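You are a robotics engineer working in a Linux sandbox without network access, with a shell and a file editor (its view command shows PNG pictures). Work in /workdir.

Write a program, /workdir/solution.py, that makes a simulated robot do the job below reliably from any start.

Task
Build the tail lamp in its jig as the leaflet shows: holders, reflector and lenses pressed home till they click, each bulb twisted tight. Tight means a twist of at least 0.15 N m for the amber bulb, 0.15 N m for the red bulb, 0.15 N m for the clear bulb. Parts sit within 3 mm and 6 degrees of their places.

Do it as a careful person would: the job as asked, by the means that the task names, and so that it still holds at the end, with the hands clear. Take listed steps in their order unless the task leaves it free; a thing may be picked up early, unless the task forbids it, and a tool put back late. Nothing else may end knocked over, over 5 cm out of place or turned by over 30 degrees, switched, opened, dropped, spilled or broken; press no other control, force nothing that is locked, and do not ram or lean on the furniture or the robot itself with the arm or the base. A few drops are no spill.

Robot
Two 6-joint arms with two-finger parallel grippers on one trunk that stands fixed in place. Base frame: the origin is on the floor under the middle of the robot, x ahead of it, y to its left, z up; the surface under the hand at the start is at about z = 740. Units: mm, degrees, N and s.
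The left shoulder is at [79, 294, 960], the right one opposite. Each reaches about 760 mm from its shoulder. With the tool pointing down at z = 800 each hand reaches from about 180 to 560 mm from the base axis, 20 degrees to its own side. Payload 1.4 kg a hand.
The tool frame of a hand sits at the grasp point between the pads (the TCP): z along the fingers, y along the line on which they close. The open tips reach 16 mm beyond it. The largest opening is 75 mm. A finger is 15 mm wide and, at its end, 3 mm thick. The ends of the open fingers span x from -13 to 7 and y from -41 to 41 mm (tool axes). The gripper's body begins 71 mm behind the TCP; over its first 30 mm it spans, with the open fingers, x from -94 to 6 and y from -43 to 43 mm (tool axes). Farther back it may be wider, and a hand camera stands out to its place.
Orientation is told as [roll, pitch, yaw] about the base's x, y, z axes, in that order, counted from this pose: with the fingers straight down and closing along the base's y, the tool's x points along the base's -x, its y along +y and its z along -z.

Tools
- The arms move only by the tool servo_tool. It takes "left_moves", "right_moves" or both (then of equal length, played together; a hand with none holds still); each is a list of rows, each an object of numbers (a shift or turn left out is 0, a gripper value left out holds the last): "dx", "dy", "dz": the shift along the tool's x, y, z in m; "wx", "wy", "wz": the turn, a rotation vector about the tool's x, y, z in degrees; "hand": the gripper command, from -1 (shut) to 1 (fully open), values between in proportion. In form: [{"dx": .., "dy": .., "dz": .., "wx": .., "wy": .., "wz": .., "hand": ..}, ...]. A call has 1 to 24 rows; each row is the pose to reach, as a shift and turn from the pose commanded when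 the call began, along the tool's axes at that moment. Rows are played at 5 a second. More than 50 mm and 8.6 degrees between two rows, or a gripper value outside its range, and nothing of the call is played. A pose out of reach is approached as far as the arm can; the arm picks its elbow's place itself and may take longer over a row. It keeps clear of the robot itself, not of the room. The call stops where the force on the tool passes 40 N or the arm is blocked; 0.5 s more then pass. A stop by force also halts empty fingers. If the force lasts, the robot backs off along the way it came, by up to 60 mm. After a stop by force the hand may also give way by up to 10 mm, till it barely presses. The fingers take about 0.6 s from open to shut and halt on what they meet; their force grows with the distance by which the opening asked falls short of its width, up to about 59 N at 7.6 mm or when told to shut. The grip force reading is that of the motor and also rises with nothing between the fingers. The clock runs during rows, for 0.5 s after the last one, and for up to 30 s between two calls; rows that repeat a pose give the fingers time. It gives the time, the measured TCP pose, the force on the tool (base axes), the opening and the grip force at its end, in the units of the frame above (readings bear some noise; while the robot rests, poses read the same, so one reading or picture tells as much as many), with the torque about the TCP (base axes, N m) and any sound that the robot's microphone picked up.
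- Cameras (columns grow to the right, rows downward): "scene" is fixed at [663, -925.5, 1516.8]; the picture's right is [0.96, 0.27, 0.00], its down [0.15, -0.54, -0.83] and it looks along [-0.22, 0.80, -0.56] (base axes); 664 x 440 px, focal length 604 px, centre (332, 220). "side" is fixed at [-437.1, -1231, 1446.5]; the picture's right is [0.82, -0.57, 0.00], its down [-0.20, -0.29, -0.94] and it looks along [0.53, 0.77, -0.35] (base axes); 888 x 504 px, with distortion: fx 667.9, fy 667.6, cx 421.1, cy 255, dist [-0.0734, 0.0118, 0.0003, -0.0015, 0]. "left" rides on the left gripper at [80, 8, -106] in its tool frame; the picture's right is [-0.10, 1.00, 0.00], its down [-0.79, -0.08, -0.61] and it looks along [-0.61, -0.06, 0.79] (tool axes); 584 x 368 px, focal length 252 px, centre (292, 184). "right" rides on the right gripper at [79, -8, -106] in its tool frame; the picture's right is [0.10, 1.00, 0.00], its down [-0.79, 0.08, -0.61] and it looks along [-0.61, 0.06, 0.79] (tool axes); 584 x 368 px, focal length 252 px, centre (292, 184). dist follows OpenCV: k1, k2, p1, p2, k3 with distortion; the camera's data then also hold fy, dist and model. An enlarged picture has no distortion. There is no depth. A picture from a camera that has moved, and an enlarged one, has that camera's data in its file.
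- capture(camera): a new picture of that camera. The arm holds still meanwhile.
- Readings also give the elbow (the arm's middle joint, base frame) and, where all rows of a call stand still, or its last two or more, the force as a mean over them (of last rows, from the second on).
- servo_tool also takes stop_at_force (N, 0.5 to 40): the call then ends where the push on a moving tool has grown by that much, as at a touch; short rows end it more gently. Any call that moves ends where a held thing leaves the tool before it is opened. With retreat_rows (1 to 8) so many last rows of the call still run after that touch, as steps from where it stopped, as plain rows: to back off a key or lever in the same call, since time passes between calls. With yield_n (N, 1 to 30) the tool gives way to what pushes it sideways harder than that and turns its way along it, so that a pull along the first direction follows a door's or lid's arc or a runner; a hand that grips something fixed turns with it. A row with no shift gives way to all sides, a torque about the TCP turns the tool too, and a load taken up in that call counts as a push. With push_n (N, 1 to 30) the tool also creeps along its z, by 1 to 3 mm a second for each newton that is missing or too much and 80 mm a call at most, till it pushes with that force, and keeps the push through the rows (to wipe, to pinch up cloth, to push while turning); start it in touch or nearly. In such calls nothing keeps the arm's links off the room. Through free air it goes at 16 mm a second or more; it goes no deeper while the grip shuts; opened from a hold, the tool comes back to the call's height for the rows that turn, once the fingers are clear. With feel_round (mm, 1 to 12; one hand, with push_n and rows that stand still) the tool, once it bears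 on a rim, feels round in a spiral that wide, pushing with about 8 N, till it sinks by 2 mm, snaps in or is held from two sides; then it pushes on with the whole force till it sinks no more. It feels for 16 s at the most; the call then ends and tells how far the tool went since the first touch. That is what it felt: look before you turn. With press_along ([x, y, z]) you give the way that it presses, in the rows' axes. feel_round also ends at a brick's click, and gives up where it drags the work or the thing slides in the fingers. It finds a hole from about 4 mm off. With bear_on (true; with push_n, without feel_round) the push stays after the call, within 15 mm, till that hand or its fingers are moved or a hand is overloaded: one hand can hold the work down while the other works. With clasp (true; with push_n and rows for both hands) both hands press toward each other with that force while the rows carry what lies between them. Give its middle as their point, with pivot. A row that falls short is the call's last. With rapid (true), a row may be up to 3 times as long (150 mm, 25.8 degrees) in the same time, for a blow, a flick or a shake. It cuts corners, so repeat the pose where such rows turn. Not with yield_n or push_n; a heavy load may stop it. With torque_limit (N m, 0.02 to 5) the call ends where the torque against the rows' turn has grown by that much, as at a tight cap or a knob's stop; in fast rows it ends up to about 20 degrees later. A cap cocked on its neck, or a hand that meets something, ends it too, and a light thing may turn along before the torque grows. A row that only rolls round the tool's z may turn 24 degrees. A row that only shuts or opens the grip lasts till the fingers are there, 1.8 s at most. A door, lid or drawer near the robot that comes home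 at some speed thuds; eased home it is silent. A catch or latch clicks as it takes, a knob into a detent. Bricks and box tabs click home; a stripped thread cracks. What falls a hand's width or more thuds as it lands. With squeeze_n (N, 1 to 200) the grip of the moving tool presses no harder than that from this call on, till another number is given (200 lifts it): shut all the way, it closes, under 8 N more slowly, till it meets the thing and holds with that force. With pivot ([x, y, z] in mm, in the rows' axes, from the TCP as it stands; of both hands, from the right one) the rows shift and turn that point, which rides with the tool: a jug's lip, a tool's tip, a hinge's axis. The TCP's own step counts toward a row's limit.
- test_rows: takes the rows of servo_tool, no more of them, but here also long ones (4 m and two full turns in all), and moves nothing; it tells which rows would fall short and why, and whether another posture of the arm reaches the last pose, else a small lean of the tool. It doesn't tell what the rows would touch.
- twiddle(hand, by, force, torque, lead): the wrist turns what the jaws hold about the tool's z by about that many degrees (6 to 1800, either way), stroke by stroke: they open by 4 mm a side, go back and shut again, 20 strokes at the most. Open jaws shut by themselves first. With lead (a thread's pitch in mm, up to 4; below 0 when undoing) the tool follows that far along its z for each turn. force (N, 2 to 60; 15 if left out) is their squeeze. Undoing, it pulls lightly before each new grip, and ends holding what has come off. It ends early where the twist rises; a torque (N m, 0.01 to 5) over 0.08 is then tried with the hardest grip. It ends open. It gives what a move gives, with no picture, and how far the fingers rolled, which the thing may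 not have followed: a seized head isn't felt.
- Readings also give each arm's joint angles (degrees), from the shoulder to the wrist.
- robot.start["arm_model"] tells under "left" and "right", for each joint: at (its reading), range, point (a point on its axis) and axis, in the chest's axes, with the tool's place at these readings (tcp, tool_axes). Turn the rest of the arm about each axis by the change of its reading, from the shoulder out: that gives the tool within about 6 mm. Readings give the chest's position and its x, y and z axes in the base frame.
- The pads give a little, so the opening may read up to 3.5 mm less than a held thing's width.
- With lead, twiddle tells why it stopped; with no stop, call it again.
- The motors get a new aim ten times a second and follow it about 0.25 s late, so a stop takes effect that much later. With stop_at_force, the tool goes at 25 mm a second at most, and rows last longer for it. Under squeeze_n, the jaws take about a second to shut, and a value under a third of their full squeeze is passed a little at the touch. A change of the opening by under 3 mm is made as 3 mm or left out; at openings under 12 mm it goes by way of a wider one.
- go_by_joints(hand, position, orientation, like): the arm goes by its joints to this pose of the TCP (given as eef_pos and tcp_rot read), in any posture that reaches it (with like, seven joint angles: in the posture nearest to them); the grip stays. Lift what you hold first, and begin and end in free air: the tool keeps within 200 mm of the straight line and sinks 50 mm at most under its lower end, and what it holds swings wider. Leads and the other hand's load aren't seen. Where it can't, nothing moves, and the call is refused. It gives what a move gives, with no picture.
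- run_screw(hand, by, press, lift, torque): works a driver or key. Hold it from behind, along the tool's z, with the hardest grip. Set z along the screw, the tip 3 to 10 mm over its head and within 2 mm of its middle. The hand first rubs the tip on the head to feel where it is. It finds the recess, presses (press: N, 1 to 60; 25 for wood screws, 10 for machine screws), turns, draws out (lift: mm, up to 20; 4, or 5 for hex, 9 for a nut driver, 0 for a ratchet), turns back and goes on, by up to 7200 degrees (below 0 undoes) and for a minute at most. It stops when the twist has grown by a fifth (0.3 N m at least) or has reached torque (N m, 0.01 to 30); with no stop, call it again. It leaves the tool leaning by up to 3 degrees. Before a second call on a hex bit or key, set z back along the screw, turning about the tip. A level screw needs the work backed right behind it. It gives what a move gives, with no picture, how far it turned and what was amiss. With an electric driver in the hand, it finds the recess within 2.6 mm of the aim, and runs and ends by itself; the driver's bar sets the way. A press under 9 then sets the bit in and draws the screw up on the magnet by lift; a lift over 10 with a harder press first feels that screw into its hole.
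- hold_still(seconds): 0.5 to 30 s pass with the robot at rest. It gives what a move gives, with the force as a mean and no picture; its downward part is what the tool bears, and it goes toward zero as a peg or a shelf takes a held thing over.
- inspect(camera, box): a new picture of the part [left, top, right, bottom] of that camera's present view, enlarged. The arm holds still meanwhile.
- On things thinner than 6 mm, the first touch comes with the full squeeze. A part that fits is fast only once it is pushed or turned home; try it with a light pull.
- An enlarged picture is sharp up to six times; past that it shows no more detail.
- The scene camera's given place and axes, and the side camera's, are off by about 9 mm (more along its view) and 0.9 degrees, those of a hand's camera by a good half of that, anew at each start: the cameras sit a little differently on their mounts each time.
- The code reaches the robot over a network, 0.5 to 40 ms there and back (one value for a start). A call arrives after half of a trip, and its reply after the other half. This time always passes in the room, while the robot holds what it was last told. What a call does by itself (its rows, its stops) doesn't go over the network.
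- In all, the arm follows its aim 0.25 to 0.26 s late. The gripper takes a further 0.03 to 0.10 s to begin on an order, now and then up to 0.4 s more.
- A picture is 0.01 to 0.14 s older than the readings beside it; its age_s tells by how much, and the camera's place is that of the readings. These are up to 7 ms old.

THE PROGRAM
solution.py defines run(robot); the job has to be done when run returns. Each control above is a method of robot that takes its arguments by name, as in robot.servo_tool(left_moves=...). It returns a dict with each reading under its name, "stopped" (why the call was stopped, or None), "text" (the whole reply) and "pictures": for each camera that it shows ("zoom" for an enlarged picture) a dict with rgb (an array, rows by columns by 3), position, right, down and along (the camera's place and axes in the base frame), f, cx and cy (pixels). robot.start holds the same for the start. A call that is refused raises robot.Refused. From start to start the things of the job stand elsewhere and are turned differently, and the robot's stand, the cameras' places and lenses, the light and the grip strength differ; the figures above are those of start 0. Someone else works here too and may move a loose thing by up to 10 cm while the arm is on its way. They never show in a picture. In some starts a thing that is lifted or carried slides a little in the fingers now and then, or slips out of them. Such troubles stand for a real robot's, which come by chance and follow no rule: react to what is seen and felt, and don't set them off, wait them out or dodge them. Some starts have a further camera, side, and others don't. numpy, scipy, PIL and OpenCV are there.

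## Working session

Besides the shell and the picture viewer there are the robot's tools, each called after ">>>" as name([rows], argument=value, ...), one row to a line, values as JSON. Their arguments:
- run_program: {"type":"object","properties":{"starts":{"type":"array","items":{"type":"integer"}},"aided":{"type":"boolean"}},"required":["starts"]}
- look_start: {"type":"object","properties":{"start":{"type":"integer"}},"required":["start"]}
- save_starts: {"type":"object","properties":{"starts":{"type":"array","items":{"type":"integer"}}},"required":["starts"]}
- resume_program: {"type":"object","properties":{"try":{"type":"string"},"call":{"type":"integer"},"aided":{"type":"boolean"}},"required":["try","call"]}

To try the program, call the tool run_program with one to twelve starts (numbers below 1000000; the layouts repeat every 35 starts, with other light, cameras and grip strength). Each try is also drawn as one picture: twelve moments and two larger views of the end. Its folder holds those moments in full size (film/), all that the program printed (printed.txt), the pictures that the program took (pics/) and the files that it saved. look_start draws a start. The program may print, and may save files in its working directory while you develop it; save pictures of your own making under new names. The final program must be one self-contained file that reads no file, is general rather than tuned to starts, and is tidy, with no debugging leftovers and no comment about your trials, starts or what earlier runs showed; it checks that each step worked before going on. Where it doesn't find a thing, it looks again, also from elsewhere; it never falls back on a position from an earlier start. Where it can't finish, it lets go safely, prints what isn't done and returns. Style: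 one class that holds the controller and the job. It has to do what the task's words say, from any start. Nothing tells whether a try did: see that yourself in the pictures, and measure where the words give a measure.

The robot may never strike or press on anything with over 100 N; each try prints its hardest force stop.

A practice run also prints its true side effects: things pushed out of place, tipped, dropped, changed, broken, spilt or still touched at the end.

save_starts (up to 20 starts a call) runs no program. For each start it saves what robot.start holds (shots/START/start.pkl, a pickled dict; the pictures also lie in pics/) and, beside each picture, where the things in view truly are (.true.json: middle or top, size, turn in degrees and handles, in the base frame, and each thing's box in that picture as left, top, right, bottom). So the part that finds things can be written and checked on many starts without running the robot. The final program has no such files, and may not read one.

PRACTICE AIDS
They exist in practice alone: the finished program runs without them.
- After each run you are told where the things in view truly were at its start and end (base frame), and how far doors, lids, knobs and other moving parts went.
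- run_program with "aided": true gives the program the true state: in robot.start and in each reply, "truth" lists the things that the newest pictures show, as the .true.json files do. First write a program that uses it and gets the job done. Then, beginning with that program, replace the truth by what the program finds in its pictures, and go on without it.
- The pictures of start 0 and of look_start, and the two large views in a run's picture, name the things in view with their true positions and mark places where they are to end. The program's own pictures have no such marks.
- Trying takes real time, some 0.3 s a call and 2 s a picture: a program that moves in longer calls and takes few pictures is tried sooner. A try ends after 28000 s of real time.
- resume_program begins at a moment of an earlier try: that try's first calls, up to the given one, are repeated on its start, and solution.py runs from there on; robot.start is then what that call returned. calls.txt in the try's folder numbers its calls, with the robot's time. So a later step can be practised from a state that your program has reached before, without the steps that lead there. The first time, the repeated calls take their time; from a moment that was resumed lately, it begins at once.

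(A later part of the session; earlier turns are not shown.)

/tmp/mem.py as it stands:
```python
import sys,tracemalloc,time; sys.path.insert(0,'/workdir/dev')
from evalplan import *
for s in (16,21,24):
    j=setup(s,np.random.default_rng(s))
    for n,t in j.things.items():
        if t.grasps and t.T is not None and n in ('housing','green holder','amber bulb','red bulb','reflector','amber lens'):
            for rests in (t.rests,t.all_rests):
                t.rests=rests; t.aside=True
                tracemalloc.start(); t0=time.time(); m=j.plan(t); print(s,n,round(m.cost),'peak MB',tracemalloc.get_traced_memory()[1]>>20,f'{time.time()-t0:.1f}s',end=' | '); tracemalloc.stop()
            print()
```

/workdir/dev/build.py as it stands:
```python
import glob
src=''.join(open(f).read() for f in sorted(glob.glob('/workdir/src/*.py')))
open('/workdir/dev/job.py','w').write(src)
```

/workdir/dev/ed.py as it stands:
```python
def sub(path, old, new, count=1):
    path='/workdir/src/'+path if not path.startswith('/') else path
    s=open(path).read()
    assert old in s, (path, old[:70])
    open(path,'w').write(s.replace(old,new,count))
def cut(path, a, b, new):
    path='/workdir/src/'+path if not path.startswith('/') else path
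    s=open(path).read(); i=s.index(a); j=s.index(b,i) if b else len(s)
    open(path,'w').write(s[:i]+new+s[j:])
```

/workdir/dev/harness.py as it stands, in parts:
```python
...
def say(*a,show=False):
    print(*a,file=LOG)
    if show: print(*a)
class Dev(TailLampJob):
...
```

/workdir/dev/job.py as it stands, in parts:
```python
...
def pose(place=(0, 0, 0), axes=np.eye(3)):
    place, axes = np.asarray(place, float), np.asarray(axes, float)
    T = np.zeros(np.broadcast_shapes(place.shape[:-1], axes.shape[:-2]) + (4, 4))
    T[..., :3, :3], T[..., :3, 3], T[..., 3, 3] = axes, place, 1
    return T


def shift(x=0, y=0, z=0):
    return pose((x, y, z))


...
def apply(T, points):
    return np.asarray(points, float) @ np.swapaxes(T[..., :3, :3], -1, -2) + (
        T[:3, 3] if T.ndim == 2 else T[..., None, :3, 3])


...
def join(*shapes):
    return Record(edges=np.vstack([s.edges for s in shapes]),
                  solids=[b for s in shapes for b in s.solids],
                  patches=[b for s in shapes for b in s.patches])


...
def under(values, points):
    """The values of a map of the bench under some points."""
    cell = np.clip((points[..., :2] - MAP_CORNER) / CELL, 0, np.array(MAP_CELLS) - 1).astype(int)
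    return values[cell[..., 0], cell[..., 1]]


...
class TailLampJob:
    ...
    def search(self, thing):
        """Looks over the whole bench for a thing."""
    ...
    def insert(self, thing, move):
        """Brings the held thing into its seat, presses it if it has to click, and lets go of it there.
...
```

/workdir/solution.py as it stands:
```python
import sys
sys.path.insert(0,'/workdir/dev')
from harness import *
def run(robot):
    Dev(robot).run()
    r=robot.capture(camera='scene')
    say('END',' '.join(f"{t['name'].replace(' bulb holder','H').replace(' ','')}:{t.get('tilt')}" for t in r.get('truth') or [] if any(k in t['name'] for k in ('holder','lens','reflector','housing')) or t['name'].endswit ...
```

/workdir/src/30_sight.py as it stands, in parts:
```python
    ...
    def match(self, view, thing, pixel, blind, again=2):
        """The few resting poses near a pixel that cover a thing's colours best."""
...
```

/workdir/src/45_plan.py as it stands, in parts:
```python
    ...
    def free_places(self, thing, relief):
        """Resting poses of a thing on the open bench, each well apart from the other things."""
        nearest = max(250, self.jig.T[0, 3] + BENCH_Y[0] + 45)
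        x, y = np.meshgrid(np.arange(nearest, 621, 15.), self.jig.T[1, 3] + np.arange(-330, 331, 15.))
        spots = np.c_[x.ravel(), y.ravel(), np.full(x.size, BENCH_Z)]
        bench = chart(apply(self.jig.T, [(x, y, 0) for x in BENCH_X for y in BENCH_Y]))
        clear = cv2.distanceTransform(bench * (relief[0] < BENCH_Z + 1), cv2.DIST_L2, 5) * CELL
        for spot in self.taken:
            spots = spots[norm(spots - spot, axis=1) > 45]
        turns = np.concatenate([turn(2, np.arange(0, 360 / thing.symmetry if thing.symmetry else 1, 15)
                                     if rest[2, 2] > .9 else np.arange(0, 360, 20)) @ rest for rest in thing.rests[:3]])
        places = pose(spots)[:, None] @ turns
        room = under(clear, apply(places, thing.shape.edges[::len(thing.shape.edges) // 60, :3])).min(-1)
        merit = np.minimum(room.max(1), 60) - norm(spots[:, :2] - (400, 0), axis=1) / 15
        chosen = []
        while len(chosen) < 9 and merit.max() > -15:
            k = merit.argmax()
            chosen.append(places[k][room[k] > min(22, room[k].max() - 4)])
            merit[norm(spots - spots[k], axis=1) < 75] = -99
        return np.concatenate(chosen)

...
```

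```bash
cd /workdir/dev; python3 - <<'E'
from ed import sub
sub('45_plan.py','''        places = pose(spots)[:, None] @ turns
        room = under(clear, apply(places, thing.shape.edges[::len(thing.shape.edges) // 60, :3])).min(-1)
''','''        outlines = apply(turns, thing.shape.edges[::len(thing.shape.edges) // 60, :3])
        room = np.array([under(clear, spots[:, None] + outline).min(1) for outline in outlines]).T
''')
sub('45_plan.py','''            chosen.append(places[k][room[k] > min(22, room[k].max() - 4)])
''','''            chosen.append(shift(*spots[k]) @ turns[room[k] > min(22, room[k].max() - 4)])
''')
E
python3 build.py; python3 /tmp/mem.py; cat > full.py <<'E'
import sys,resource
sys.path.insert(0,'/workdir/dev')
from harness import *
def run(robot):
    Dev(robot).run()
    r=robot.capture(camera='scene')
    say('END',' '.join(f"{t['name'].replace(' bulb holder','H').replace(' ','')}:{t.get('tilt')}" for t in r.get('truth') or [] if any(k in t['name'] for k in ('holder','lens','reflector','housing')) or t['name'].endswith('bulb')),'MB',resource.getrusage(resource.RUSAGE_SELF).ru_maxrss>>10)
E
```

```text
16 housing 5 peak MB 17 1.3s | 16 housing 5 peak MB 17 1.2s | 
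16 amber lens 8 peak MB 17 0.5s | 16 amber lens 8 peak MB 17 0.7s | 
16 green holder 1004 peak MB 25 2.5s | 16 green holder 1004 peak MB 25 2.0s | 
16 reflector 8 peak MB 17 0.6s | 16 reflector 8 peak MB 17 0.7s | 
16 amber bulb 9 peak MB 17 1.5s | 16 amber bulb 9 peak MB 17 1.5s | 
16 red bulb 9 peak MB 17 1.7s | 16 red bulb 9 peak MB 17 1.6s | 
21 housing 5 peak MB 17 1.3s | 21 housing 5 peak MB 17 1.5s | 
21 amber lens 6 peak MB 17 0.9s | 21 amber lens 6 peak MB 17 0.9s | 
21 green holder 7 peak MB 26 2.3s | 21 green holder 7 peak MB 26 2.4s | 
21 reflector 8 peak MB 17 0.7s | 21 reflector 8 peak MB 17 0.9s | 
21 amber bulb 9 peak MB 17 1.6s | 21 amber bulb 9 peak MB 17 1.6s | 
21 red bulb 11 peak MB 17 1.7s | 21 red bulb 11 peak MB 17 2.1s | 
24 housing 5 peak MB 17 1.6s | 24 housing 5 peak MB 17 1.3s | 
24 amber lens 12 peak MB 17 0.5s | 24 amber lens 12 peak MB 17 0.8s | 
24 green holder 5 peak MB 23 2.3s | 24 green holder 5 peak MB 23 2.1s | 
24 reflector 7 peak MB 17 0.6s | 24 reflector 7 peak MB 17 0.7s | 
24 amber bulb 11 peak MB 17 1.5s | 24 amber bulb 11 peak MB 17 1.4s | 
24 red bulb 14 peak MB 17 2.2s | 24 red bulb 14 peak MB 17 2.0s | 
```

```bash
cd /workdir; for r in 2129 2132; do sed -n '/pick reflector -> True/,/install reflector/p' runs/067_start$r/log.txt | grep -vE "refit jig|refit refl" | cut -c1-135 | sed 's/stopped in row . (.* hand): //' | head -75; echo; done
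```

```text
= pick reflector -> True #427 t594
  #429 t597 r12  at[498.8  51.9 823.9] F[-0.7  0.   0.4] M-0.04 w44.8 g47 
 lineup reflector est[-0.6  0.2 36.6] tilt1 err[ 1.  -1.8 -0.2] ttilt3 #430
  #431 t598 r2 stop12 at[499.7  48.8 819.5] F[1.3 0.5 0.1] M-0.01 w44.8 g46 
  #432 t600 r3 stop12 at[500.1  49.1 796. ] F[-1.9 -1.7  0.6] M-0.01 w44.8 g46 
  #434 t602 r3  at[500.4  49.8 826.4] F[ 0.6  1.  -0.7] M-0.03 w44.8 g46 
  #436 t604 r4 stop12 at[499.   49.4 795.1] F[-1.5  0.   0.5] M0.02 w44.8 g46 
 lineup reflector est[-0.2  0.1  8.2] tilt2 err[-0.6  0.1  0.4] ttilt1 #436
  #437 t605 r2 stop12 at[497.4  50.4 793.1] F[-2.7 -2.4 -0.5] M-0.03 w44.8 g46 
  #438 t606 r4 stop10 at[499.8  52.6 792.2] F[-1.9 -2.4  3.7] M0.02 w44.8 g46 FORCE
  #439 t608 r3 stop10 at[499.7  52.4 792.1] F[0.9 0.  5.7] M-0.02 w44.8 g46 FORCE
 lower left9.7 reflector
  #440 t609 r2 stop12 at[498.   50.3 794.6] F[ 1.7  0.8 -1. ] M-0.01 w44.8 g46 
  #442 t610 r3  at[498.1  49.6 824.6] F[ 0.5  0.1 -0.6] M-0.01 w44.8 g46 
  #444 t613 r4 stop12 at[498.4  50.3 796.1] F[-0.2  0.4  0.4] M-0.02 w44.8 g46 
 lineup reflector est[ 0.6 -2.3  6.7] tilt1 err[ 1.3 -0.3 -2.1] ttilt4 #444
  #445 t614 r2 stop12 at[498.6  51.8 796.3] F[-3.1 -1.5  0.7] M-0.04 w44.8 g46 
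  #446 t615 r4 stop10 at[496.8  53.1 791.4] F[-1.3 -2.6  8.8] M-0.05 w44.8 g46 
 lower left7.3 reflector
  #447 t616 r2  at[496.4  52.2 791.4] F[2.5 1.3 7.6] M-0.03 w44.8 g46 
  #448 t617 r2  at[496.4  51.6 789.3] F[ 0.7 -3.1 14.3] M-0.07 w44.8 g46 
  #449 t618 r2  at[495.6  51.2 787.6] F[-1.4 -3.7 18.9] M-0.07 w44.8 g46 
  #450 t619 r2  at[495.3  50.4 785.9] F[-2.5 -4.5 25.5] M-0.04 w44.8 g46 
  #451 t620 r2  at[493.3  49.3 782.3] F[-3.1 -5.3 26.7] M-0.09 w44.8 g46 
  #452 t623 r3 stop12 at[498.   52.  799.3] F[ 0.3  0.7 -1.1] M0.01 w44.8 g46 
 lineup reflector est[-0.8 -0.9  9.8] tilt2 err[ 0.8 -0.9 -1. ] ttilt1 #453
  #454 t625 r2 stop12 at[499.5  55.5 798. ] F[-1.9 -1.4  1.2] M0.04 w44.8 g47 
  #455 t626 r4 stop10 at[498.9  56.3 791. ] F[ 0.4 -1.3  8. ] M0.09 w44.8 g46 
 lower left6.6 reflector
  #456 t627 r2  at[499.1  55.  790.8] F[0.  0.5 7.9] M0.01 w44.8 g46 
  #457 t628 r2  at[498.7  54.9 788.9] F[-2.  -2.9 15.5] M0.02 w44.8 g46 
  #458 t629 r2  at[498.3  54.8 787.3] F[-2.7 -4.5 19.6] M0.02 w44.8 g46 
  #459 t630 r2  at[496.9  53.6 784.5] F[-3.7 -4.8 24.6] M0.02 w44.8 g46 
  #460 t631 r2  at[495.3  52.6 780.5] F[-4.4 -4.8 27.5] M0.08 w44.8 g46 
  #461 t634 r4 stop12 at[497.2  53.7 799.4] F[-0.3  0.3 -0.7] M0.01 w44.8 g46 
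 lineup reflector est[-1.6  0.4 10.5] tilt5 err[ 1.1 -0.6 -0.3] ttilt1 #462
  #463 t637 r7 stop12 at[500.2  51.7 796.8] F[-4.4 -0.8  0.3] M-0.04 w44.8 g46 
  #464 t638 r4 stop10 at[502.5  52.7 791. ] F[-2.1 -1.7  4.7] M0.0 w44.8 g46 
 lower left6.6 reflector
  #465 t639 r2  at[502.2  52.  790.6] F[1.7 1.1 9.5] M-0.03 w44.8 g46 
  #466 t640 r2  at[502.6  50.4 789.3] F[-1.3 -0.4 10. ] M-0.03 w44.8 g46 
  #467 t641 r2  at[502.1  50.4 786.9] F[-4.8 -4.2 19.9] M0.0 w44.8 g46 
  #468 t642 r2  at[501.1  49.9 784.6] F[-3.7 -3.7 24.1] M-0.04 w44.8 g46 
  #469 t643 r2  at[499.7  48.4 780.8] F[-5.4 -3.6 26.4] M0.01 w44.8 g46 
  #470 t646 r4 stop12 at[499.6  52.2 799.3] F[ 3.1  1.3 -1. ] M0.0 w44.8 g46 
 lineup reflector est[ 4.4  0.1 14.1] tilt2 err[5.1 2.1 3.3] ttilt1 #471
  #472 t648 r2 stop12 at[498.3  53.3 791.7] F[0.9 1.3 1.2] M0.01 w44.8 g46 
  #473 t649 r4 stop10 at[499.5  54.  791.4] F[-1.1 -1.   4. ] M-0.02 w44.8 g46 FORCE
  #474 t650 r4 stop10 at[499.5  53.9 791.3] F[ 0.  -1.4  4.1] M-0.02 w44.8 g46 FORCE
 lower left10.7 reflector
  #475 t652 r2 stop12 at[496.6  52.3 794. ] F[ 0.3 -0.6 -1. ] M0.03 w44.8 g46 
  #477 t654 r8  at[494.9  51.6 822.7] F[ 0.2  0.1 -1.1] M0.06 w44.8 g46 
  #479 t656 r4 stop12 at[496.6  52.6 795.3] F[-1.9 -0.2  0.8] M-0.02 w44.8 g46 
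 lineup reflector est[-1.5 -1.8  6.5] tilt1 err[ 1.2 -2.7 -1.3] ttilt2 #479
  #480 t658 r2 stop12 at[496.5  53.6 795. ] F[ 2.7  1.6 -1.6] M0.0 w44.8 g46 
  #481 t659 r4 stop10 at[496.6  56.4 790.8] F[-1.2 -2.2  6.6] M0.01 w44.8 g46 
 lower left7.0 reflector
  #482 t660 r2  at[497.   55.9 790.9] F[-0.6 -2.   4.3] M-0.01 w44.8 g47 
  #483 t661 r2  at[496.6  55.8 789. ] F[-0.7 -0.8 15.3] M0.04 w44.8 g46 
  #484 t662 r2  at[496.   55.8 787.4] F[ 0.1 -3.  20.2] M0.05 w44.8 g46 
  #485 t663 r2  at[494.3  54.8 785. ] F[-0.6 -3.9 23.2] M0.08 w44.8 g46 
  #486 t664 r2  at[493.4  54.1 782.5] F[-2.1 -4.4 27.2] M0.07 w44.8 g46 
  #487 t665 r2  at[492.   53.3 777.7] F[-2.5 -5.3 29.9] M0.03 w44.8 g47 
  #488 t668 r4 stop12 at[497.1  56.4 799.9] F[-0.8 -0.8 -1.2] M0.0 w44.8 g47 
 lineup reflector est[-1.7  2.1 11.6] tilt3 err[-0.1 -0.9 -0.2] ttilt1 #489
  #490 t670 r2 stop12 at[499.4  52.6 794.3] F[-2.6 -1.9  0.6] M-0.01 w44.8 g46 
  #491 t672 r4 stop10 at[501.   54.2 793.1] F[-3.3 -1.7 -0.5] M0.0 w44.8 g46 FORCE
  #492 t673 r3 stop10 at[500.2  54.2 791.7] F[-1.9 -1.7  2.2] M0.0 w44.8 g46 FORCE
 lower left7.6 reflector
  #493 t674 r2  at[498.9  53.2 788.5] F[ 1.5 -2.  14.4] M0.19 w44.8 g47 
  #494 t675 r2  at[498.6  52.1 784.6] F[-2.1 -2.4 16. ] M0.08 w44.8 g46 heard: snap
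  #495 t676 r2  at[498.7  54.  787.4] F[-2.3 -3.1  6.2] M0.03 w44.8 g47 
  #496 t676 r2  at[499.3  54.  790.7] F[-1.7 -1.9 -0.3] M-0.01 w44.8 g46 
  #497 t677 r1 sque200 at[501.1  55.2 792.6] F[-1.9 -1.6 -0.2] M-0.02 w51.8 g0 
  #498 t679 r8  at[498.9  54.6 831.9] F[-0.3 -0.4 -1.6] M0.04 w51.8 g0 

= pick reflector -> True #383 t524
  #385 t529 r24  at[ 549.1 -102.   848.2] F[-0.6  0.5 -1.2] M0.04 w44.9 g48 
  #386 t530 r4  at[ 548.9 -100.5  819.3] F[-0.3 -0.5  0.6] M-0.03 w44.9 g46 
  #388 t532 r3  at[ 550.6 -101.1  849.1] F[-0.1  0.6 -1.8] M-0.03 w44.9 g47 
 SLID reflector [ 7.4 -0.3  1.7  0.8  1.3 -0.2] #389
 lineup reflector est[ 0.2  3.  67.5] tilt1 err[ 2.2 -1.   0.7] ttilt2 #389
  #390 t535 r4 stop12 at[ 550.4 -104.   817.2] F[1.1 0.2 0.7] M-0.02 w44.9 g47 
  #391 t536 r3 stop12 at[ 550.1 -103.7  794.1] F[-0.3 -0.4  0.1] M-0.06 w44.9 g47 
 lineup reflector est[ 0.3  0.2 13.1] tilt2 err[ 0.3 -0.8 -0.7] ttilt1 #392
  #393 t538 r2 stop12 at[ 548.5 -103.3  786. ] F[-2.6 -0.9  1.1] M0.02 w44.9 g47 
  #394 t540 r4 stop10 at[ 548.5 -102.   784.7] F[-0.5 -0.6  1.3] M0.04 w44.9 g47 FORCE
  #395 t541 r3 stop10 at[ 549.2 -102.4  781.1] F[-3.4 -2.1  8.3] M-0.04 w44.9 g46 
 lower left5.3 reflector
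  #396 t542 r2  at[ 548.9 -103.3  780.6] F[1.5 0.4 9. ] M-0.16 w44.9 g47 
  #397 t543 r2  at[ 548.1 -103.2  778.7] F[-2.4 -2.7 15.7] M-0.03 w44.9 g47 
  #398 t544 r2  at[ 547.4 -103.4  777.6] F[-1.  -2.5 21.9] M-0.05 w44.9 g47 
  #399 t545 r2  at[ 545.3 -103.9  774.9] F[ 0.  -2.1 26.6] M-0.03 w44.9 g47 
  #400 t546 r2  at[ 543.6 -104.2  771. ] F[-0.1 -2.7 28.9] M0.07 w44.9 g47 
  #401 t549 r4 stop12 at[ 550.  -103.5  788.4] F[ 3.9  0.6 -1. ] M0.0 w44.9 g47 
 lineup reflector est[0.8 0.8 4.7] tilt2 err[ 0.7  1.8 -1.1] ttilt2 #402
  #403 t550 r2 stop12 at[ 548.3 -104.4  789.3] F[-2.3 -0.5  0.3] M-0.02 w44.9 g47 
  #404 t552 r4 stop10 at[ 546.9 -105.   784.7] F[-1.6 -1.   5.5] M0.01 w44.9 g47 
 lower left5.7 reflector
  #405 t553 r2  at[ 546.6 -105.4  784.6] F[ 0.  -1.2  7.3] M0.01 w44.9 g47 
  #406 t554 r2  at[ 546.4 -106.1  783. ] F[-1.7 -1.1 11.5] M0.02 w44.9 g47 
  #407 t555 r2  at[ 545.5 -106.   781.1] F[-0.9 -4.  19.2] M0.03 w44.9 g47 
  #408 t556 r2  at[ 544.4 -106.3  779.8] F[ 0.3 -2.4 22.3] M-0.03 w44.9 g47 
  #409 t556 r2  at[ 542.9 -106.8  777.4] F[-1.  -3.6 26.8] M-0.06 w44.9 g47 
  #410 t557 r2  at[ 540.7 -107.1  772.7] F[ 1.2 -3.2 29. ] M0.08 w44.9 g47 
  #411 t561 r4 stop12 at[ 547.9 -105.4  793.3] F[ 0.5  0.3 -1.1] M-0.01 w44.9 g47 
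 lineup reflector est[-1.5 -3.1  9.9] tilt1 err[ 0.5  0.9 -0.9] ttilt2 #412
  #413 t563 r2 stop12 at[ 550.3 -100.7  791.2] F[-2.6 -1.6 -0.5] M0.04 w44.9 g47 
  #414 t564 r4 stop10 at[ 549.4 -100.5  784.1] F[-1.4 -2.6  4.7] M0.12 w44.9 g47 
 lower left5.5 reflector
  #415 t565 r2  at[ 548.9 -101.2  784. ] F[ 1.6 -0.4  5.6] M0.04 w44.9 g47 
  #416 t566 r2  at[ 548.8 -101.4  781.9] F[-2.7 -3.2 12.1] M0.13 w44.9 g46 
  #417 t567 r2  at[ 547.6 -102.5  778.9] F[-1.7 -2.4 16.2] M0.0 w44.9 g47 
  #418 t568 r2  at[ 547.2 -102.9  777.3] F[-1.7 -3.2 23.1] M0.1 w44.9 g47 
  #419 t569 r2  at[ 544.9 -103.4  775. ] F[-2.3 -4.7 26.1] M0.13 w44.9 g47 
  #420 t572 r4 stop12 at[ 550.  -102.3  793.3] F[ 0.3 -0.5 -2. ] M-0.04 w44.9 g47 
 lineup reflector est[ 0.1 -0.1 10.4] tilt1 err[ 0.1 -0.1 -0.4] ttilt1 #421
  #422 t574 r2 stop12 at[ 549.9 -104.2  790.3] F[ 3.1  0.4 -1.5] M-0.02 w44.9 g48 
  #423 t575 r4 stop10 at[ 549.1 -103.5  782.5] F[-1.1  0.7  4.3] M0.0 w44.9 g47 
 lower left4.2 reflector
  #424 t576 r2  at[ 548.5 -104.1  781.8] F[ 0.8 -0.1  3.6] M-0.02 w44.9 g46 
  #425 t577 r2  at[ 547.6 -103.7  779.4] F[-1.9 -1.3 13.4] M0.01 w44.9 g47 
  #426 t578 r2  at[ 546.9 -103.5  778.2] F[ 1.3 -3.2 20.3] M0.13 w44.9 g47 
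  #427 t579 r2  at[ 546.1 -104.3  776.8] F[ 0.4 -1.8 22.6] M0.06 w44.9 g47 
  #428 t580 r2  at[ 544.6 -104.5  774.6] F[ 0.2 -2.  27.6] M0.18 w44.9 g47 
  #429 t581 r2  at[ 542.3 -105.3  769.5] F[-1.4 -2.8 27.7] M0.15 w44.9 g47 
  #430 t584 r4 stop12 at[ 549.  -101.4  791. ] F[ 0.8  0.  -0.6] M0.03 w44.9 g46 
 lineup reflector est[-0.4  1.5  7.5] tilt2 err[-0.4  1.5 -1.3] ttilt1 #431
  #432 t586 r2 stop12 at[ 550.1 -104.4  790.1] F[0.2 0.3 0. ] M-0.03 w44.9 g47 
  #433 t587 r4 stop10 at[ 551.9 -103.2  784.9] F[-4.1 -1.6  2.6] M0.02 w44.9 g47 
 lower left5.8 reflector
  #434 t588 r2  at[ 551.7 -104.8  785. ] F[2.7 0.6 4.2] M0.01 w44.9 g47 
  #435 t589 r2  at[ 550.9 -105.   783.1] F[ 1.8 -0.6 11.1] M-0.01 w44.9 g46 
  #436 t590 r2  at[ 550.1 -104.7  781.4] F[-3.9 -1.7 17.2] M-0.01 w44.9 g47 
  #437 t591 r2  at[ 549.7 -104.4  780.1] F[-2.5 -3.4 19.9] M0.02 w44.9 g47 
  #438 t592 r2  at[ 547.9 -105.1  777.6] F[-2.8 -2.4 23.9] M-0.08 w44.9 g47 
  #439 t593 r2  at[ 546.2 -105.5  773.5] F[-1.8 -3.2 28.4] M-0.19 w44.9 g47 
  #440 t596 r4 stop12 at[ 550.9 -104.   795.1] F[ 1.6  0.1 -0.4] M0.02 w44.9 g47 
 lineup reflector est[ 2.  -2.3 12.3] tilt2 err[ 0.9 -0.3 -0.5] ttilt2 #441
  #442 t598 r2 stop12 at[ 546.7 -101.1  790.4] F[-2.8 -0.8 -0.3] M0.0 w44.9 g47 
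  #443 t600 r4 stop10 at[546.6 -99.4 784.2] F[ 1.3 -2.7  9.7] M0.03 w44.9 g48 
 lower left6.8 reflector
  #444 t601 r2  at[ 545.6 -100.4  784.7] F[-1.4 -0.8  2. ] M-0.01 w44.9 g47 
  #445 t602 r2  at[ 545.1 -100.7  782.2] F[-0.6 -2.7 13.9] M0.02 w44.9 g47 
  #446 t602 r2  at[ 544.6 -100.9  781.1] F[-3.3 -3.8 18.9] M-0.01 w44.9 g47 
  #447 t603 r2  at[ 543.2 -101.1  779.1] F[-0.8 -3.6 22.4] M0.03 w44.9 g47 
  #448 t604 r2  at[ 541.8 -101.7  777.1] F[ 1.  -3.  28.1] M0.16 w44.9 g46 
  #449 t605 r2  at[ 539.7 -102.3  772.7] F[ 2.1 -2.4 28.5] M0.19 w44.9 g46 
  #450 t608 r4 stop12 at[546.1 -99.1 791.9] F[ 0.2  0.3 -0.2] M0.01 w44.9 g47 
  #451 t610 r2 stop12 at[ 550.5 -103.1  795.1] F[-3.1 -0.6 -0.1] M-0.01 w44.9 g46 
 lineup reflector est[ 1.3 -1.7 14.2] tilt1 err[ 0.3 -0.7 -0.6] ttilt2 #452
```

```bash
cd /workdir; sed -n '/#459 /,/install reflector/p' runs/067_start2132/log.txt | grep -vE "refit jig|refit refl" | cut -c1-135 | sed 's/stopped in row . (.* hand): //' | head -30; python3 - <<'E'
import re,glob,collections,numpy as np
res=collections.defaultdict(list); n=collections.defaultdict(list)
for f in sorted(glob.glob('runs/0[56]*/log.txt')):
    L=open(f).read().splitlines(); name=None; prev=0; presses=0
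    for l in L:
        m=re.match(r' lineup (.*?) est',l)
        if m: name=m[1].split()[-1]
        if l.startswith(' lower left') and not l.endswith('None'): presses+=1
        if l.startswith('= pick'): presses=0
        if l.startswith('= insert'): n[name].append(presses)
        m=re.search(r'F\[\s*(\S+)\s+(\S+)\s+([^\]\s]+)\s*\]',l)
        if m:
            if 'snap' in l and name: res[name].append(max(prev,float(m[3])))
            prev=float(m[3])
for k,v in res.items(): print(k,len(v),np.percentile(v,[5,25,50,75,95,100]).round(),np.bincount(n[k]))
E
```

```text
  #459 t618 r2  at[ 544.6 -103.7  773.3] F[ 0.9 -3.6 28.2] M0.08 w44.9 g47 
  #460 t618 r2  at[ 543.3 -104.2  768.9] F[-0.7 -4.9 31.4] M0.12 w44.9 g47 
  #461 t620 r3  at[ 549.  -101.2  780.8] F[ 0.6 -3.2 11.8] M0.05 w44.9 g47 
  #462 t620 r2  at[ 549.9 -100.4  786.2] F[-0.1  0.5 -2.9] M-0.01 w44.9 g47 
  #463 t622 r1 sque200 at[ 550.1 -100.4  786.5] F[ 0.5 -0.4 -0.6] M0.01 w51.9 g0 
  #464 t623 r2  at[ 552.4 -100.3  827.6] F[ 0.7  0.2 -0.8] M-0.02 w51.9 g0 
= insert reflector -> True #464 t623
  #466 t628 r24  at[537.8 -93.1 837.2] F[ 0.8 -0.2 -0.6] M0.03 w17.2 g0 
  #467 t630 r4  at[549.4 -97.9 836. ] F[-2.8 -0.7  0.3] M0.0 w17.2 g0 
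  #469 t632 r3 stop12 at[549.4 -98.1 809.7] F[-2.6 -0.9 -0.2] M0.03 w17.2 g0 
  #470 t634 r6 stop10 at[548.9 -97.  792.2] F[-1.2 -1.8  9.1] M-0.05 w17.2 g0 
 lower left6.9 None
  #471 t634 r2  at[548.6 -98.8 792.4] F[-0.8  0.2  6. ] M0.0 w17.2 g1 
  #472 t635 r2  at[548.4 -99.3 789.8] F[ 0.3 -1.  15. ] M0.0 w17.2 g0 
  #473 t636 r2  at[547.2 -98.2 788.1] F[-2.3 -1.3 18.6] M0.03 w17.2 g0 heard: snap
  #474 t638 r3  at[552.8 -99.3 848.6] F[ 0.1 -0.2 -0.5] M0.0 w17.2 g0 
= push_home reflector -> True #474 t638
  #476 t642 r20  at[511.9 -23.8 853.7] F[-1.  -1.  -0.2] M-0.01 w74.9 g0 
 refit housing q0.71 found0.79 col0.89 n783 d[0.8 0.7 0.6] rot[ 0.2 -0.   0.1] #477 true[550.0, 1.0, 760.0] tilt0 mine[549.6   0.4 759.
= sight_seated housing -> [-0.7  0.8  0.6  0.2 -0.   0.1] #477 t642
= check_housing  -> True #477 t642
= install reflector -> True #477 t642
holder 112 [10. 14. 16. 18. 20. 22.] [  0 103   9]
reflector 37 [ 4. 15. 17. 20. 23. 23.] [ 3 20  9  3  2  0  1  2]
lens 115 [17. 19. 21. 22. 26. 31.] [ 11 100  13   2]
```

```bash
cd /workdir; python3 dev/build.py; cp dev/full.py solution.py
```

```text
(no output)
```

>>> run_program(starts=[2116,3010,3011,3012,3013,3014,3015,3016,3017], aided=true)

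```text
start 2116: the program ran to its end; ended at 864 s after 598 calls; force stops 0; side effects: none; picture: runs/068_start2116/film.png
truly, at the start (base frame, mm): tail lamp housing middle [522.0, 464.0, 752.0], turned -81.0 degrees; green bulb holder middle [757.0, -39.0, 755.0], turned -127.0 degrees; blue bulb holder middle [548.0, 88.0, 763.0], turned 129.0 degrees; yellow bulb holder middle [432.0, 2.0, 755.0], turned -37.0 degrees; amber bulb middle [486.0, -131.0, 761.0], turned 97.0 degrees; red bulb middle [479.0, -214.0, 751.0], turned 138.0 degrees; clear bulb middle [557.0, -32.0, 751.0], turned -127.0 degrees; red reflector middle [577.0, -270.0, 747.0], turned -85.0 degrees; amber lens middle [621.0, 336.0, 768.0], turned 167.0 degrees; red lens middle [415.0, 365.0, 768.0], turned 70.0 degrees; clear lens middle [411.0, 499.0, 768.0], turned 128.0 degrees; orange lead middle [377.0, -405.0, 743.0]; orange plug middle [356.0, -503.0, 747.0], turned -180.0 degrees; orange plug middle [398.0, -503.0, 747.0], turned 180.0 degrees; white lead middle [465.0, -405.0, 743.0]; white plug middle [444.0, -503.0, 747.0], turned -180.0 degrees
truly, at the end (base frame, mm): tail lamp housing middle [550.0, 151.0, 760.0], turned -90.0 degrees; green bulb holder middle [550.0, 236.0, 769.0], turned -155.0 degrees; blue bulb holder middle [550.0, 175.0, 769.0], turned 13.0 degrees; yellow bulb holder middle [550.0, 113.0, 769.0], turned -52.0 degrees; amber bulb middle [550.0, 236.0, 793.0], turned 45.0 degrees; red bulb middle [550.0, 175.0, 792.0], turned 142.0 degrees; clear bulb middle [550.0, 112.0, 792.0], turned 91.0 degrees; red reflector middle [550.0, 57.0, 773.0], turned -89.0 degrees; amber lens middle [550.0, 237.0, 795.0], turned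 90.0 degrees; red lens middle [550.0, 175.0, 795.0], turned -90.0 degrees; clear lens middle [550.0, 113.0, 795.0], turned -180.0 degrees; orange lead middle [377.0, -405.0, 743.0]; orange plug middle [356.0, -503.0, 747.0], turned -180.0 degrees; white lead middle [465.0, -405.0, 743.0]; orange plug middle [398.0, -503.0, 747.0], turned 180.0 degrees; white plug middle [444.0, -503.0, 747.0], turned -180.0 degrees
The tail lamp is built.

start 3010: the program ran to its end; ended at 731 s after 539 calls; force stops 0; side effects: none; picture: runs/068_start3010/film.png
truly, at the start (base frame, mm): tail lamp housing middle [278.0, 122.0, 752.0], turned 90.0 degrees; green bulb holder middle [217.0, 132.0, 755.0], turned 96.0 degrees; blue bulb holder middle [359.0, 9.0, 756.0], turned 94.0 degrees; yellow bulb holder middle [436.0, 128.0, 763.0], turned -170.0 degrees; amber bulb middle [259.0, -201.0, 751.0], turned 123.0 degrees; red bulb middle [419.0, 75.0, 759.0], turned 36.0 degrees; clear bulb middle [482.0, -176.0, 761.0], turned -83.0 degrees; red reflector middle [598.0, -161.0, 747.0], turned -116.0 degrees; amber lens middle [361.0, 349.0, 768.0], turned -20.0 degrees; red lens middle [552.0, 135.0, 768.0], turned 80.0 degrees; clear lens middle [543.0, 332.0, 768.0], turned -153.0 degrees; bulb board middle [406.0, -224.0, 751.0], turned -89.0 degrees
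truly, at the end (base frame, mm): tail lamp housing middle [450.0, 100.0, 760.0], turned -90.0 degrees; green bulb holder middle [450.0, 186.0, 769.0], turned -19.0 degrees; blue bulb holder middle [450.0, 124.0, 769.0], turned -163.0 degrees; yellow bulb holder middle [450.0, 62.0, 769.0], turned -99.0 degrees; amber bulb middle [450.0, 186.0, 792.0], turned 122.0 degrees; red bulb middle [450.0, 124.0, 792.0], turned 153.0 degrees; clear bulb middle [450.0, 62.0, 792.0], turned 127.0 degrees; red reflector middle [450.0, 6.0, 773.0], turned -90.0 degrees; amber lens middle [450.0, 186.0, 795.0], turned -90.0 degrees; red lens middle [450.0, 124.0, 795.0], turned 0.0 degrees; clear lens middle [450.0, 62.0, 795.0], turned 90.0 degrees; orange lead middle [277.0, -455.0, 743.0]; white lead middle [366.0, -455.0, 743.0]; bulb board middle [406.0, -224.0, 751.0], turned -89.0 degrees; orange plug middle [256.0, -553.0, 747.0], turned -180.0 degrees; orange plug middle [298.0, -553.0, 747.0], turned -180.0 degrees
The tail lamp is built.

start 3011: the program ran to its end; ended at 652 s after 488 calls; force stops 0; side effects: none; picture: runs/068_start3011/film.png
truly, at the start (base frame, mm): tail lamp housing middle [374.0, 141.0, 752.0], turned 81.0 degrees; green bulb holder middle [454.0, 161.0, 763.0], turned 179.0 degrees; blue bulb holder middle [292.0, -100.0, 755.0], turned 160.0 degrees; yellow bulb holder middle [648.0, -56.0, 755.0], turned 31.0 degrees; amber bulb middle [397.0, -42.0, 751.0], turned -63.0 degrees; red bulb middle [287.0, -131.0, 751.0], turned 66.0 degrees; clear bulb middle [424.0, -307.0, 751.0], turned -60.0 degrees; red reflector middle [632.0, -127.0, 747.0], turned -31.0 degrees; amber lens middle [430.0, 318.0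, 768.0], turned -122.0 degrees; red lens middle [586.0, 309.0, 768.0], turned -130.0 degrees; clear lens middle [325.0, 354.0, 768.0], turned 108.0 degrees; bulb board middle [449.0, -175.0, 751.0], turned -90.0 degrees; orange lead middle [327.0, -455.0, 743.0]; white lead middle [415.0, -455.0, 743.0]
truly, at the end (base frame, mm): tail lamp housing middle [500.0, 99.0, 760.0], turned -90.0 degrees; green bulb holder middle [499.0, 185.0, 769.0], turned -165.0 degrees; blue bulb holder middle [499.0, 123.0, 769.0], turned 28.0 degrees; yellow bulb holder middle [500.0, 61.0, 769.0], turned -21.0 degrees; amber bulb middle [499.0, 185.0, 793.0], turned 112.0 degrees; red bulb middle [499.0, 123.0, 792.0], turned 42.0 degrees; clear bulb middle [500.0, 61.0, 792.0], turned -178.0 degrees; red reflector middle [500.0, 5.0, 773.0], turned -90.0 degrees; amber lens middle [499.0, 185.0, 795.0], turned 180.0 degrees; red lens middle [499.0, 123.0, 795.0], turned -180.0 degrees; clear lens middle [500.0, 61.0, 795.0], turned 0.0 degrees; orange lead middle [327.0, -455.0, 743.0]; white lead middle [415.0, -455.0, 743.0]; orange plug middle [306.0, -553.0, 747.0], turned -180.0 degrees; orange plug middle [348.0, -553.0, 747.0], turned 180.0 degrees; bulb board middle [449.0, -175.0, 751.0], turned -90.0 degrees
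The tail lamp is built.

start 3012: the program ran to its end; ended at 691 s after 511 calls; force stops 0; side effects: none; picture: runs/068_start3012/film.png
truly, at the start (base frame, mm): tail lamp housing middle [282.0, 54.0, 752.0], turned 77.0 degrees; green bulb holder middle [327.0, -329.0, 765.0], turned -34.0 degrees; blue bulb holder middle [548.0, -127.0, 755.0], turned -16.0 degrees; yellow bulb holder middle [395.0, -89.0, 763.0], turned -98.0 degrees; amber bulb middle [543.0, -209.0, 751.0], turned -165.0 degrees; red bulb middle [553.0, -24.0, 751.0], turned -26.0 degrees; clear bulb middle [270.0, -160.0, 751.0], turned -63.0 degrees; red reflector middle [256.0, -266.0, 747.0], turned 133.0 degrees; amber lens middle [427.0, 314.0, 768.0], turned 69.0 degrees; red lens middle [514.0, 220.0, 768.0], turned 116.0 degrees; clear lens middle [358.0, 229.0, 768.0], turned -171.0 degrees; orange lead middle [277.0, -555.0, 743.0]; white lead middle [365.0, -555.0, 743.0]; bulb board middle [416.0, -322.0, 751.0], turned -91.0 degrees; orange plug middle [256.0, -653.0, 747.0], turned -180.0 degrees; orange plug middle [298.0, -653.0, 747.0], turned 180.0 degrees
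truly, at the end (base frame, mm): tail lamp housing middle [450.0, 0.0, 760.0], turned -90.0 degrees; green bulb holder middle [450.0, 86.0, 769.0], turned -29.0 degrees; blue bulb holder middle [450.0, 24.0, 769.0], turned 161.0 degrees; yellow bulb holder middle [450.0, -38.0, 769.0], turned 48.0 degrees; amber bulb middle [450.0, 85.0, 792.0], turned 117.0 degrees; red bulb middle [450.0, 24.0, 792.0], turned 111.0 degrees; clear bulb middle [450.0, -38.0, 792.0], turned 60.0 degrees; red reflector middle [450.0, -94.0, 773.0], turned -90.0 degrees; amber lens middle [450.0, 86.0, 795.0], turned 0.0 degrees; red lens middle [450.0, 24.0, 795.0], turned 90.0 degrees; clear lens middle [450.0, -38.0, 795.0], turned 91.0 degrees; bulb board middle [416.0, -322.0, 751.0], turned -91.0 degrees; orange lead middle [277.0, -555.0, 743.0]; white lead middle [365.0, -555.0, 743.0]; green lead middle [453.0, -555.0, 743.0]; orange plug middle [256.0, -653.0, 747.0], turned -180.0 degrees
The tail lamp is built.

start 3013: the program ran to its end; ended at 789 s after 553 calls; force stops 0; side effects: none; picture: runs/068_start3013/film.png
truly, at the start (base frame, mm): tail lamp housing middle [339.0, 69.0, 752.0], turned 99.0 degrees; green bulb holder middle [273.0, -183.0, 755.0], turned 47.0 degrees; blue bulb holder middle [486.0, -95.0, 763.0], turned -174.0 degrees; yellow bulb holder middle [307.0, -372.0, 755.0], turned -9.0 degrees; amber bulb middle [619.0, -267.0, 751.0], turned -56.0 degrees; red bulb middle [631.0, -166.0, 751.0], turned 61.0 degrees; clear bulb middle [472.0, -195.0, 751.0], turned -104.0 degrees; red reflector middle [343.0, -143.0, 747.0], turned -104.0 degrees; amber lens middle [606.0, 172.0, 768.0], turned 12.0 degrees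; red lens middle [702.0, 230.0, 768.0], turned 128.0 degrees; clear lens middle [412.0, 293.0, 768.0], turned 43.0 degrees; bulb board middle [447.0, -313.0, 751.0], turned -78.0 degrees; orange lead middle [327.0, -555.0, 743.0]; white lead middle [415.0, -555.0, 743.0]; green lead middle [503.0, -555.0, 743.0]; tail lamp leaflet middle [769.0, -79.0, 873.0], turned -92.0 degrees
truly, at the end (base frame, mm): tail lamp housing middle [500.0, 1.0, 760.0], turned -90.0 degrees; green bulb holder middle [500.0, 87.0, 769.0], turned -32.0 degrees; blue bulb holder middle [500.0, 25.0, 769.0], turned -33.0 degrees; yellow bulb holder middle [500.0, -37.0, 769.0], turned -58.0 degrees; amber bulb middle [500.0, 87.0, 792.0], turned 67.0 degrees; red bulb middle [500.0, 25.0, 792.0], turned 24.0 degrees; clear bulb middle [500.0, -38.0, 792.0], turned -20.0 degrees; red reflector middle [500.0, -93.0, 773.0], turned -90.0 degrees; amber lens middle [500.0, 87.0, 795.0], turned 0.0 degrees; red lens middle [500.0, 25.0, 795.0], turned 0.0 degrees; clear lens middle [500.0, -37.0, 795.0], turned 0.0 degrees; bulb board middle [447.0, -313.0, 751.0], turned -78.0 degrees; orange lead middle [327.0, -555.0, 743.0]; white lead middle [415.0, -555.0, 743.0]; orange plug middle [306.0, -653.0, 747.0], turned -180.0 degrees; green lead middle [503.0, -555.0, 743.0]
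The tail lamp is built.

start 3014: the program ran to its end; ended at 857 s after 628 calls; force stops 0; side effects: none; picture: runs/068_start3014/film.png
truly, at the start (base frame, mm): tail lamp housing middle [365.0, 0.0, 752.0], turned -96.0 degrees; green bulb holder middle [611.0, -220.0, 755.0], turned -156.0 degrees; blue bulb holder middle [383.0, -366.0, 765.0], turned -93.0 degrees; yellow bulb holder middle [590.0, -350.0, 756.0], turned 171.0 degrees; amber bulb middle [501.0, -24.0, 759.0], turned -162.0 degrees; red bulb middle [447.0, -248.0, 751.0], turned -161.0 degrees; clear bulb middle [379.0, -461.0, 751.0], turned -66.0 degrees; red reflector middle [385.0, -220.0, 747.0], turned -135.0 degrees; amber lens middle [617.0, -87.0, 768.0], turned -34.0 degrees; red lens middle [605.0, 171.0, 768.0], turned 108.0 degrees; clear lens middle [615.0, 78.0, 768.0], turned -88.0 degrees; bulb board middle [465.0, -341.0, 751.0], turned -84.0 degrees; orange lead middle [327.0, -605.0, 743.0]; white lead middle [415.0, -605.0, 743.0]
truly, at the end (base frame, mm): tail lamp housing middle [500.0, -50.0, 760.0], turned -90.0 degrees; green bulb holder middle [499.0, 36.0, 769.0], turned -159.0 degrees; blue bulb holder middle [500.0, -26.0, 769.0], turned -100.0 degrees; yellow bulb holder middle [500.0, -88.0, 769.0], turned -82.0 degrees; amber bulb middle [499.0, 35.0, 792.0], turned 2.0 degrees; red bulb middle [500.0, -26.0, 792.0], turned 102.0 degrees; clear bulb middle [500.0, -88.0, 792.0], turned 170.0 degrees; red reflector middle [500.0, -144.0, 773.0], turned 90.0 degrees; amber lens middle [500.0, 36.0, 795.0], turned -90.0 degrees; red lens middle [500.0, -26.0, 795.0], turned 0.0 degrees; clear lens middle [500.0, -88.0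, 795.0], turned -90.0 degrees; bulb board middle [465.0, -341.0, 751.0], turned -84.0 degrees; orange lead middle [327.0, -605.0, 743.0]; white lead middle [415.0, -605.0, 743.0]; green lead middle [503.0, -605.0, 743.0]
The tail lamp is built.

start 3015: the program ran to its end; ended at 781 s after 575 calls; force stops 0; side effects: none; picture: runs/068_start3015/film.png
truly, at the start (base frame, mm): tail lamp housing middle [314.0, 63.0, 752.0], turned -87.0 degrees; green bulb holder middle [592.0, -225.0, 755.0], turned 106.0 degrees; blue bulb holder middle [255.0, -108.0, 755.0], turned -152.0 degrees; yellow bulb holder middle [603.0, 6.0, 755.0], turned -58.0 degrees; amber bulb middle [433.0, 128.0, 759.0], turned 50.0 degrees; red bulb middle [226.0, 57.0, 751.0], turned 92.0 degrees; clear bulb middle [369.0, -335.0, 751.0], turned -164.0 degrees; red reflector middle [595.0, -57.0, 747.0], turned 2.0 degrees; amber lens middle [479.0, 263.0, 768.0], turned 53.0 degrees; red lens middle [581.0, 146.0, 768.0], turned 147.0 degrees; clear lens middle [313.0, 236.0, 768.0], turned -64.0 degrees; bulb board middle [352.0, -245.0, 751.0], turned -109.0 degrees; tail lamp leaflet middle [765.0, 29.0, 873.0], turned -90.0 degrees
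truly, at the end (base frame, mm): tail lamp housing middle [449.0, 50.0, 760.0], turned -90.0 degrees; green bulb holder middle [449.0, 136.0, 769.0], turned 113.0 degrees; blue bulb holder middle [449.0, 74.0, 769.0], turned 75.0 degrees; yellow bulb holder middle [449.0, 12.0, 769.0], turned 128.0 degrees; amber bulb middle [448.0, 135.0, 793.0], turned 23.0 degrees; red bulb middle [449.0, 74.0, 792.0], turned 81.0 degrees; clear bulb middle [448.0, 11.0, 792.0], turned 96.0 degrees; red reflector middle [449.0, -44.0, 773.0], turned 90.0 degrees; amber lens middle [449.0, 136.0, 795.0], turned -91.0 degrees; red lens middle [449.0, 74.0, 795.0], turned 90.0 degrees; clear lens middle [449.0, 12.0, 795.0], turned -90.0 degrees; bulb board middle [352.0, -245.0, 751.0], turned -109.0 degrees; orange lead middle [277.0, -505.0, 743.0]; white lead middle [365.0, -505.0, 743.0]; green lead middle [453.0, -505.0, 743.0]; orange plug middle [256.0, -603.0, 747.0], turned -180.0 degrees
The tail lamp is built.

start 3016: the program ran to its end; ended at 704 s after 516 calls; force stops 0; side effects: none; picture: runs/068_start3016/film.png
truly, at the start (base frame, mm): tail lamp housing middle [330.0, 51.0, 752.0], turned -89.0 degrees; green bulb holder middle [398.0, -140.0, 755.0], turned -158.0 degrees; blue bulb holder middle [316.0, -395.0, 755.0], turned 147.0 degrees; yellow bulb holder middle [555.0, -402.0, 755.0], turned -57.0 degrees; amber bulb middle [426.0, -165.0, 751.0], turned 5.0 degrees; red bulb middle [556.0, -191.0, 751.0], turned 142.0 degrees; clear bulb middle [498.0, -58.0, 759.0], turned 25.0 degrees; red reflector middle [395.0, -437.0, 747.0], turned -168.0 degrees; amber lens middle [568.0, 204.0, 768.0], turned 108.0 degrees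; red lens middle [385.0, 381.0, 768.0], turned -75.0 degrees; clear lens middle [397.0, 245.0, 768.0], turned 29.0 degrees; bulb board middle [449.0, -275.0, 751.0], turned -90.0 degrees; orange lead middle [327.0, -555.0, 743.0]; white lead middle [415.0, -555.0, 743.0]; tail lamp leaflet middle [745.0, -51.0, 873.0], turned -85.0 degrees
truly, at the end (base frame, mm): tail lamp housing middle [499.0, 0.0, 760.0], turned -90.0 degrees; green bulb holder middle [499.0, 86.0, 769.0], turned -177.0 degrees; blue bulb holder middle [499.0, 23.0, 770.0], turned 101.0 degrees; yellow bulb holder middle [499.0, -39.0, 769.0], turned 138.0 degrees; amber bulb middle [499.0, 86.0, 792.0], turned -65.0 degrees; red bulb middle [500.0, 22.0, 793.0], turned -72.0 degrees; clear bulb middle [499.0, -39.0, 792.0], turned -46.0 degrees; red reflector middle [499.0, -94.0, 773.0], turned -90.0 degrees; amber lens middle [499.0, 86.0, 795.0], turned 90.0 degrees; red lens middle [499.0, 24.0, 795.0], turned -180.0 degrees; clear lens middle [499.0, -38.0, 795.0], turned -89.0 degrees; bulb board middle [449.0, -275.0, 751.0], turned -90.0 degrees; orange lead middle [327.0, -555.0, 743.0]; white lead middle [415.0, -555.0, 743.0]; orange plug middle [306.0, -653.0, 747.0], turned -180.0 degrees; green lead middle [503.0, -555.0, 743.0]
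The tail lamp is built.

start 3017: the program ran to its end; ended at 730 s after 540 calls; force stops 0; side effects: none; picture: runs/068_start3017/film.png
truly, at the start (base frame, mm): tail lamp housing middle [324.0, 76.0, 752.0], turned -81.0 degrees; green bulb holder middle [505.0, -62.0, 763.0], turned -93.0 degrees; blue bulb holder middle [608.0, -83.0, 755.0], turned 143.0 degrees; yellow bulb holder middle [415.0, 35.0, 755.0], turned -38.0 degrees; amber bulb middle [288.0, -302.0, 751.0], turned 175.0 degrees; red bulb middle [307.0, -408.0, 751.0], turned -19.0 degrees; clear bulb middle [361.0, -153.0, 751.0], turned 138.0 degrees; red reflector middle [602.0, -202.0, 747.0], turned 29.0 degrees; amber lens middle [605.0, 95.0, 768.0], turned -90.0 degrees; red lens middle [567.0, 228.0, 768.0], turned -155.0 degrees; clear lens middle [416.0, 258.0, 768.0], turned -29.0 degrees; bulb board middle [459.0, -285.0, 751.0], turned -93.0 degrees; orange lead middle [327.0, -555.0, 743.0]; white lead middle [415.0, -555.0, 743.0]
truly, at the end (base frame, mm): tail lamp housing middle [499.0, 0.0, 760.0], turned -90.0 degrees; green bulb holder middle [499.0, 86.0, 769.0], turned -3.0 degrees; blue bulb holder middle [499.0, 24.0, 769.0], turned 85.0 degrees; yellow bulb holder middle [499.0, -38.0, 769.0], turned 153.0 degrees; amber bulb middle [499.0, 86.0, 792.0], turned 69.0 degrees; red bulb middle [499.0, 24.0, 792.0], turned -10.0 degrees; clear bulb middle [499.0, -38.0, 792.0], turned 83.0 degrees; red reflector middle [498.0, -94.0, 773.0], turned 90.0 degrees; amber lens middle [499.0, 86.0, 795.0], turned 180.0 degrees; red lens middle [499.0, 24.0, 795.0], turned 90.0 degrees; clear lens middle [499.0, -38.0, 795.0], turned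 -90.0 degrees; bulb board middle [459.0, -285.0, 751.0], turned -93.0 degrees; orange lead middle [327.0, -555.0, 743.0]; white lead middle [415.0, -555.0, 743.0]; orange plug middle [306.0, -653.0, 747.0], turned -180.0 degrees; green lead middle [503.0, -555.0, 743.0]
The tail lamp is built.
```

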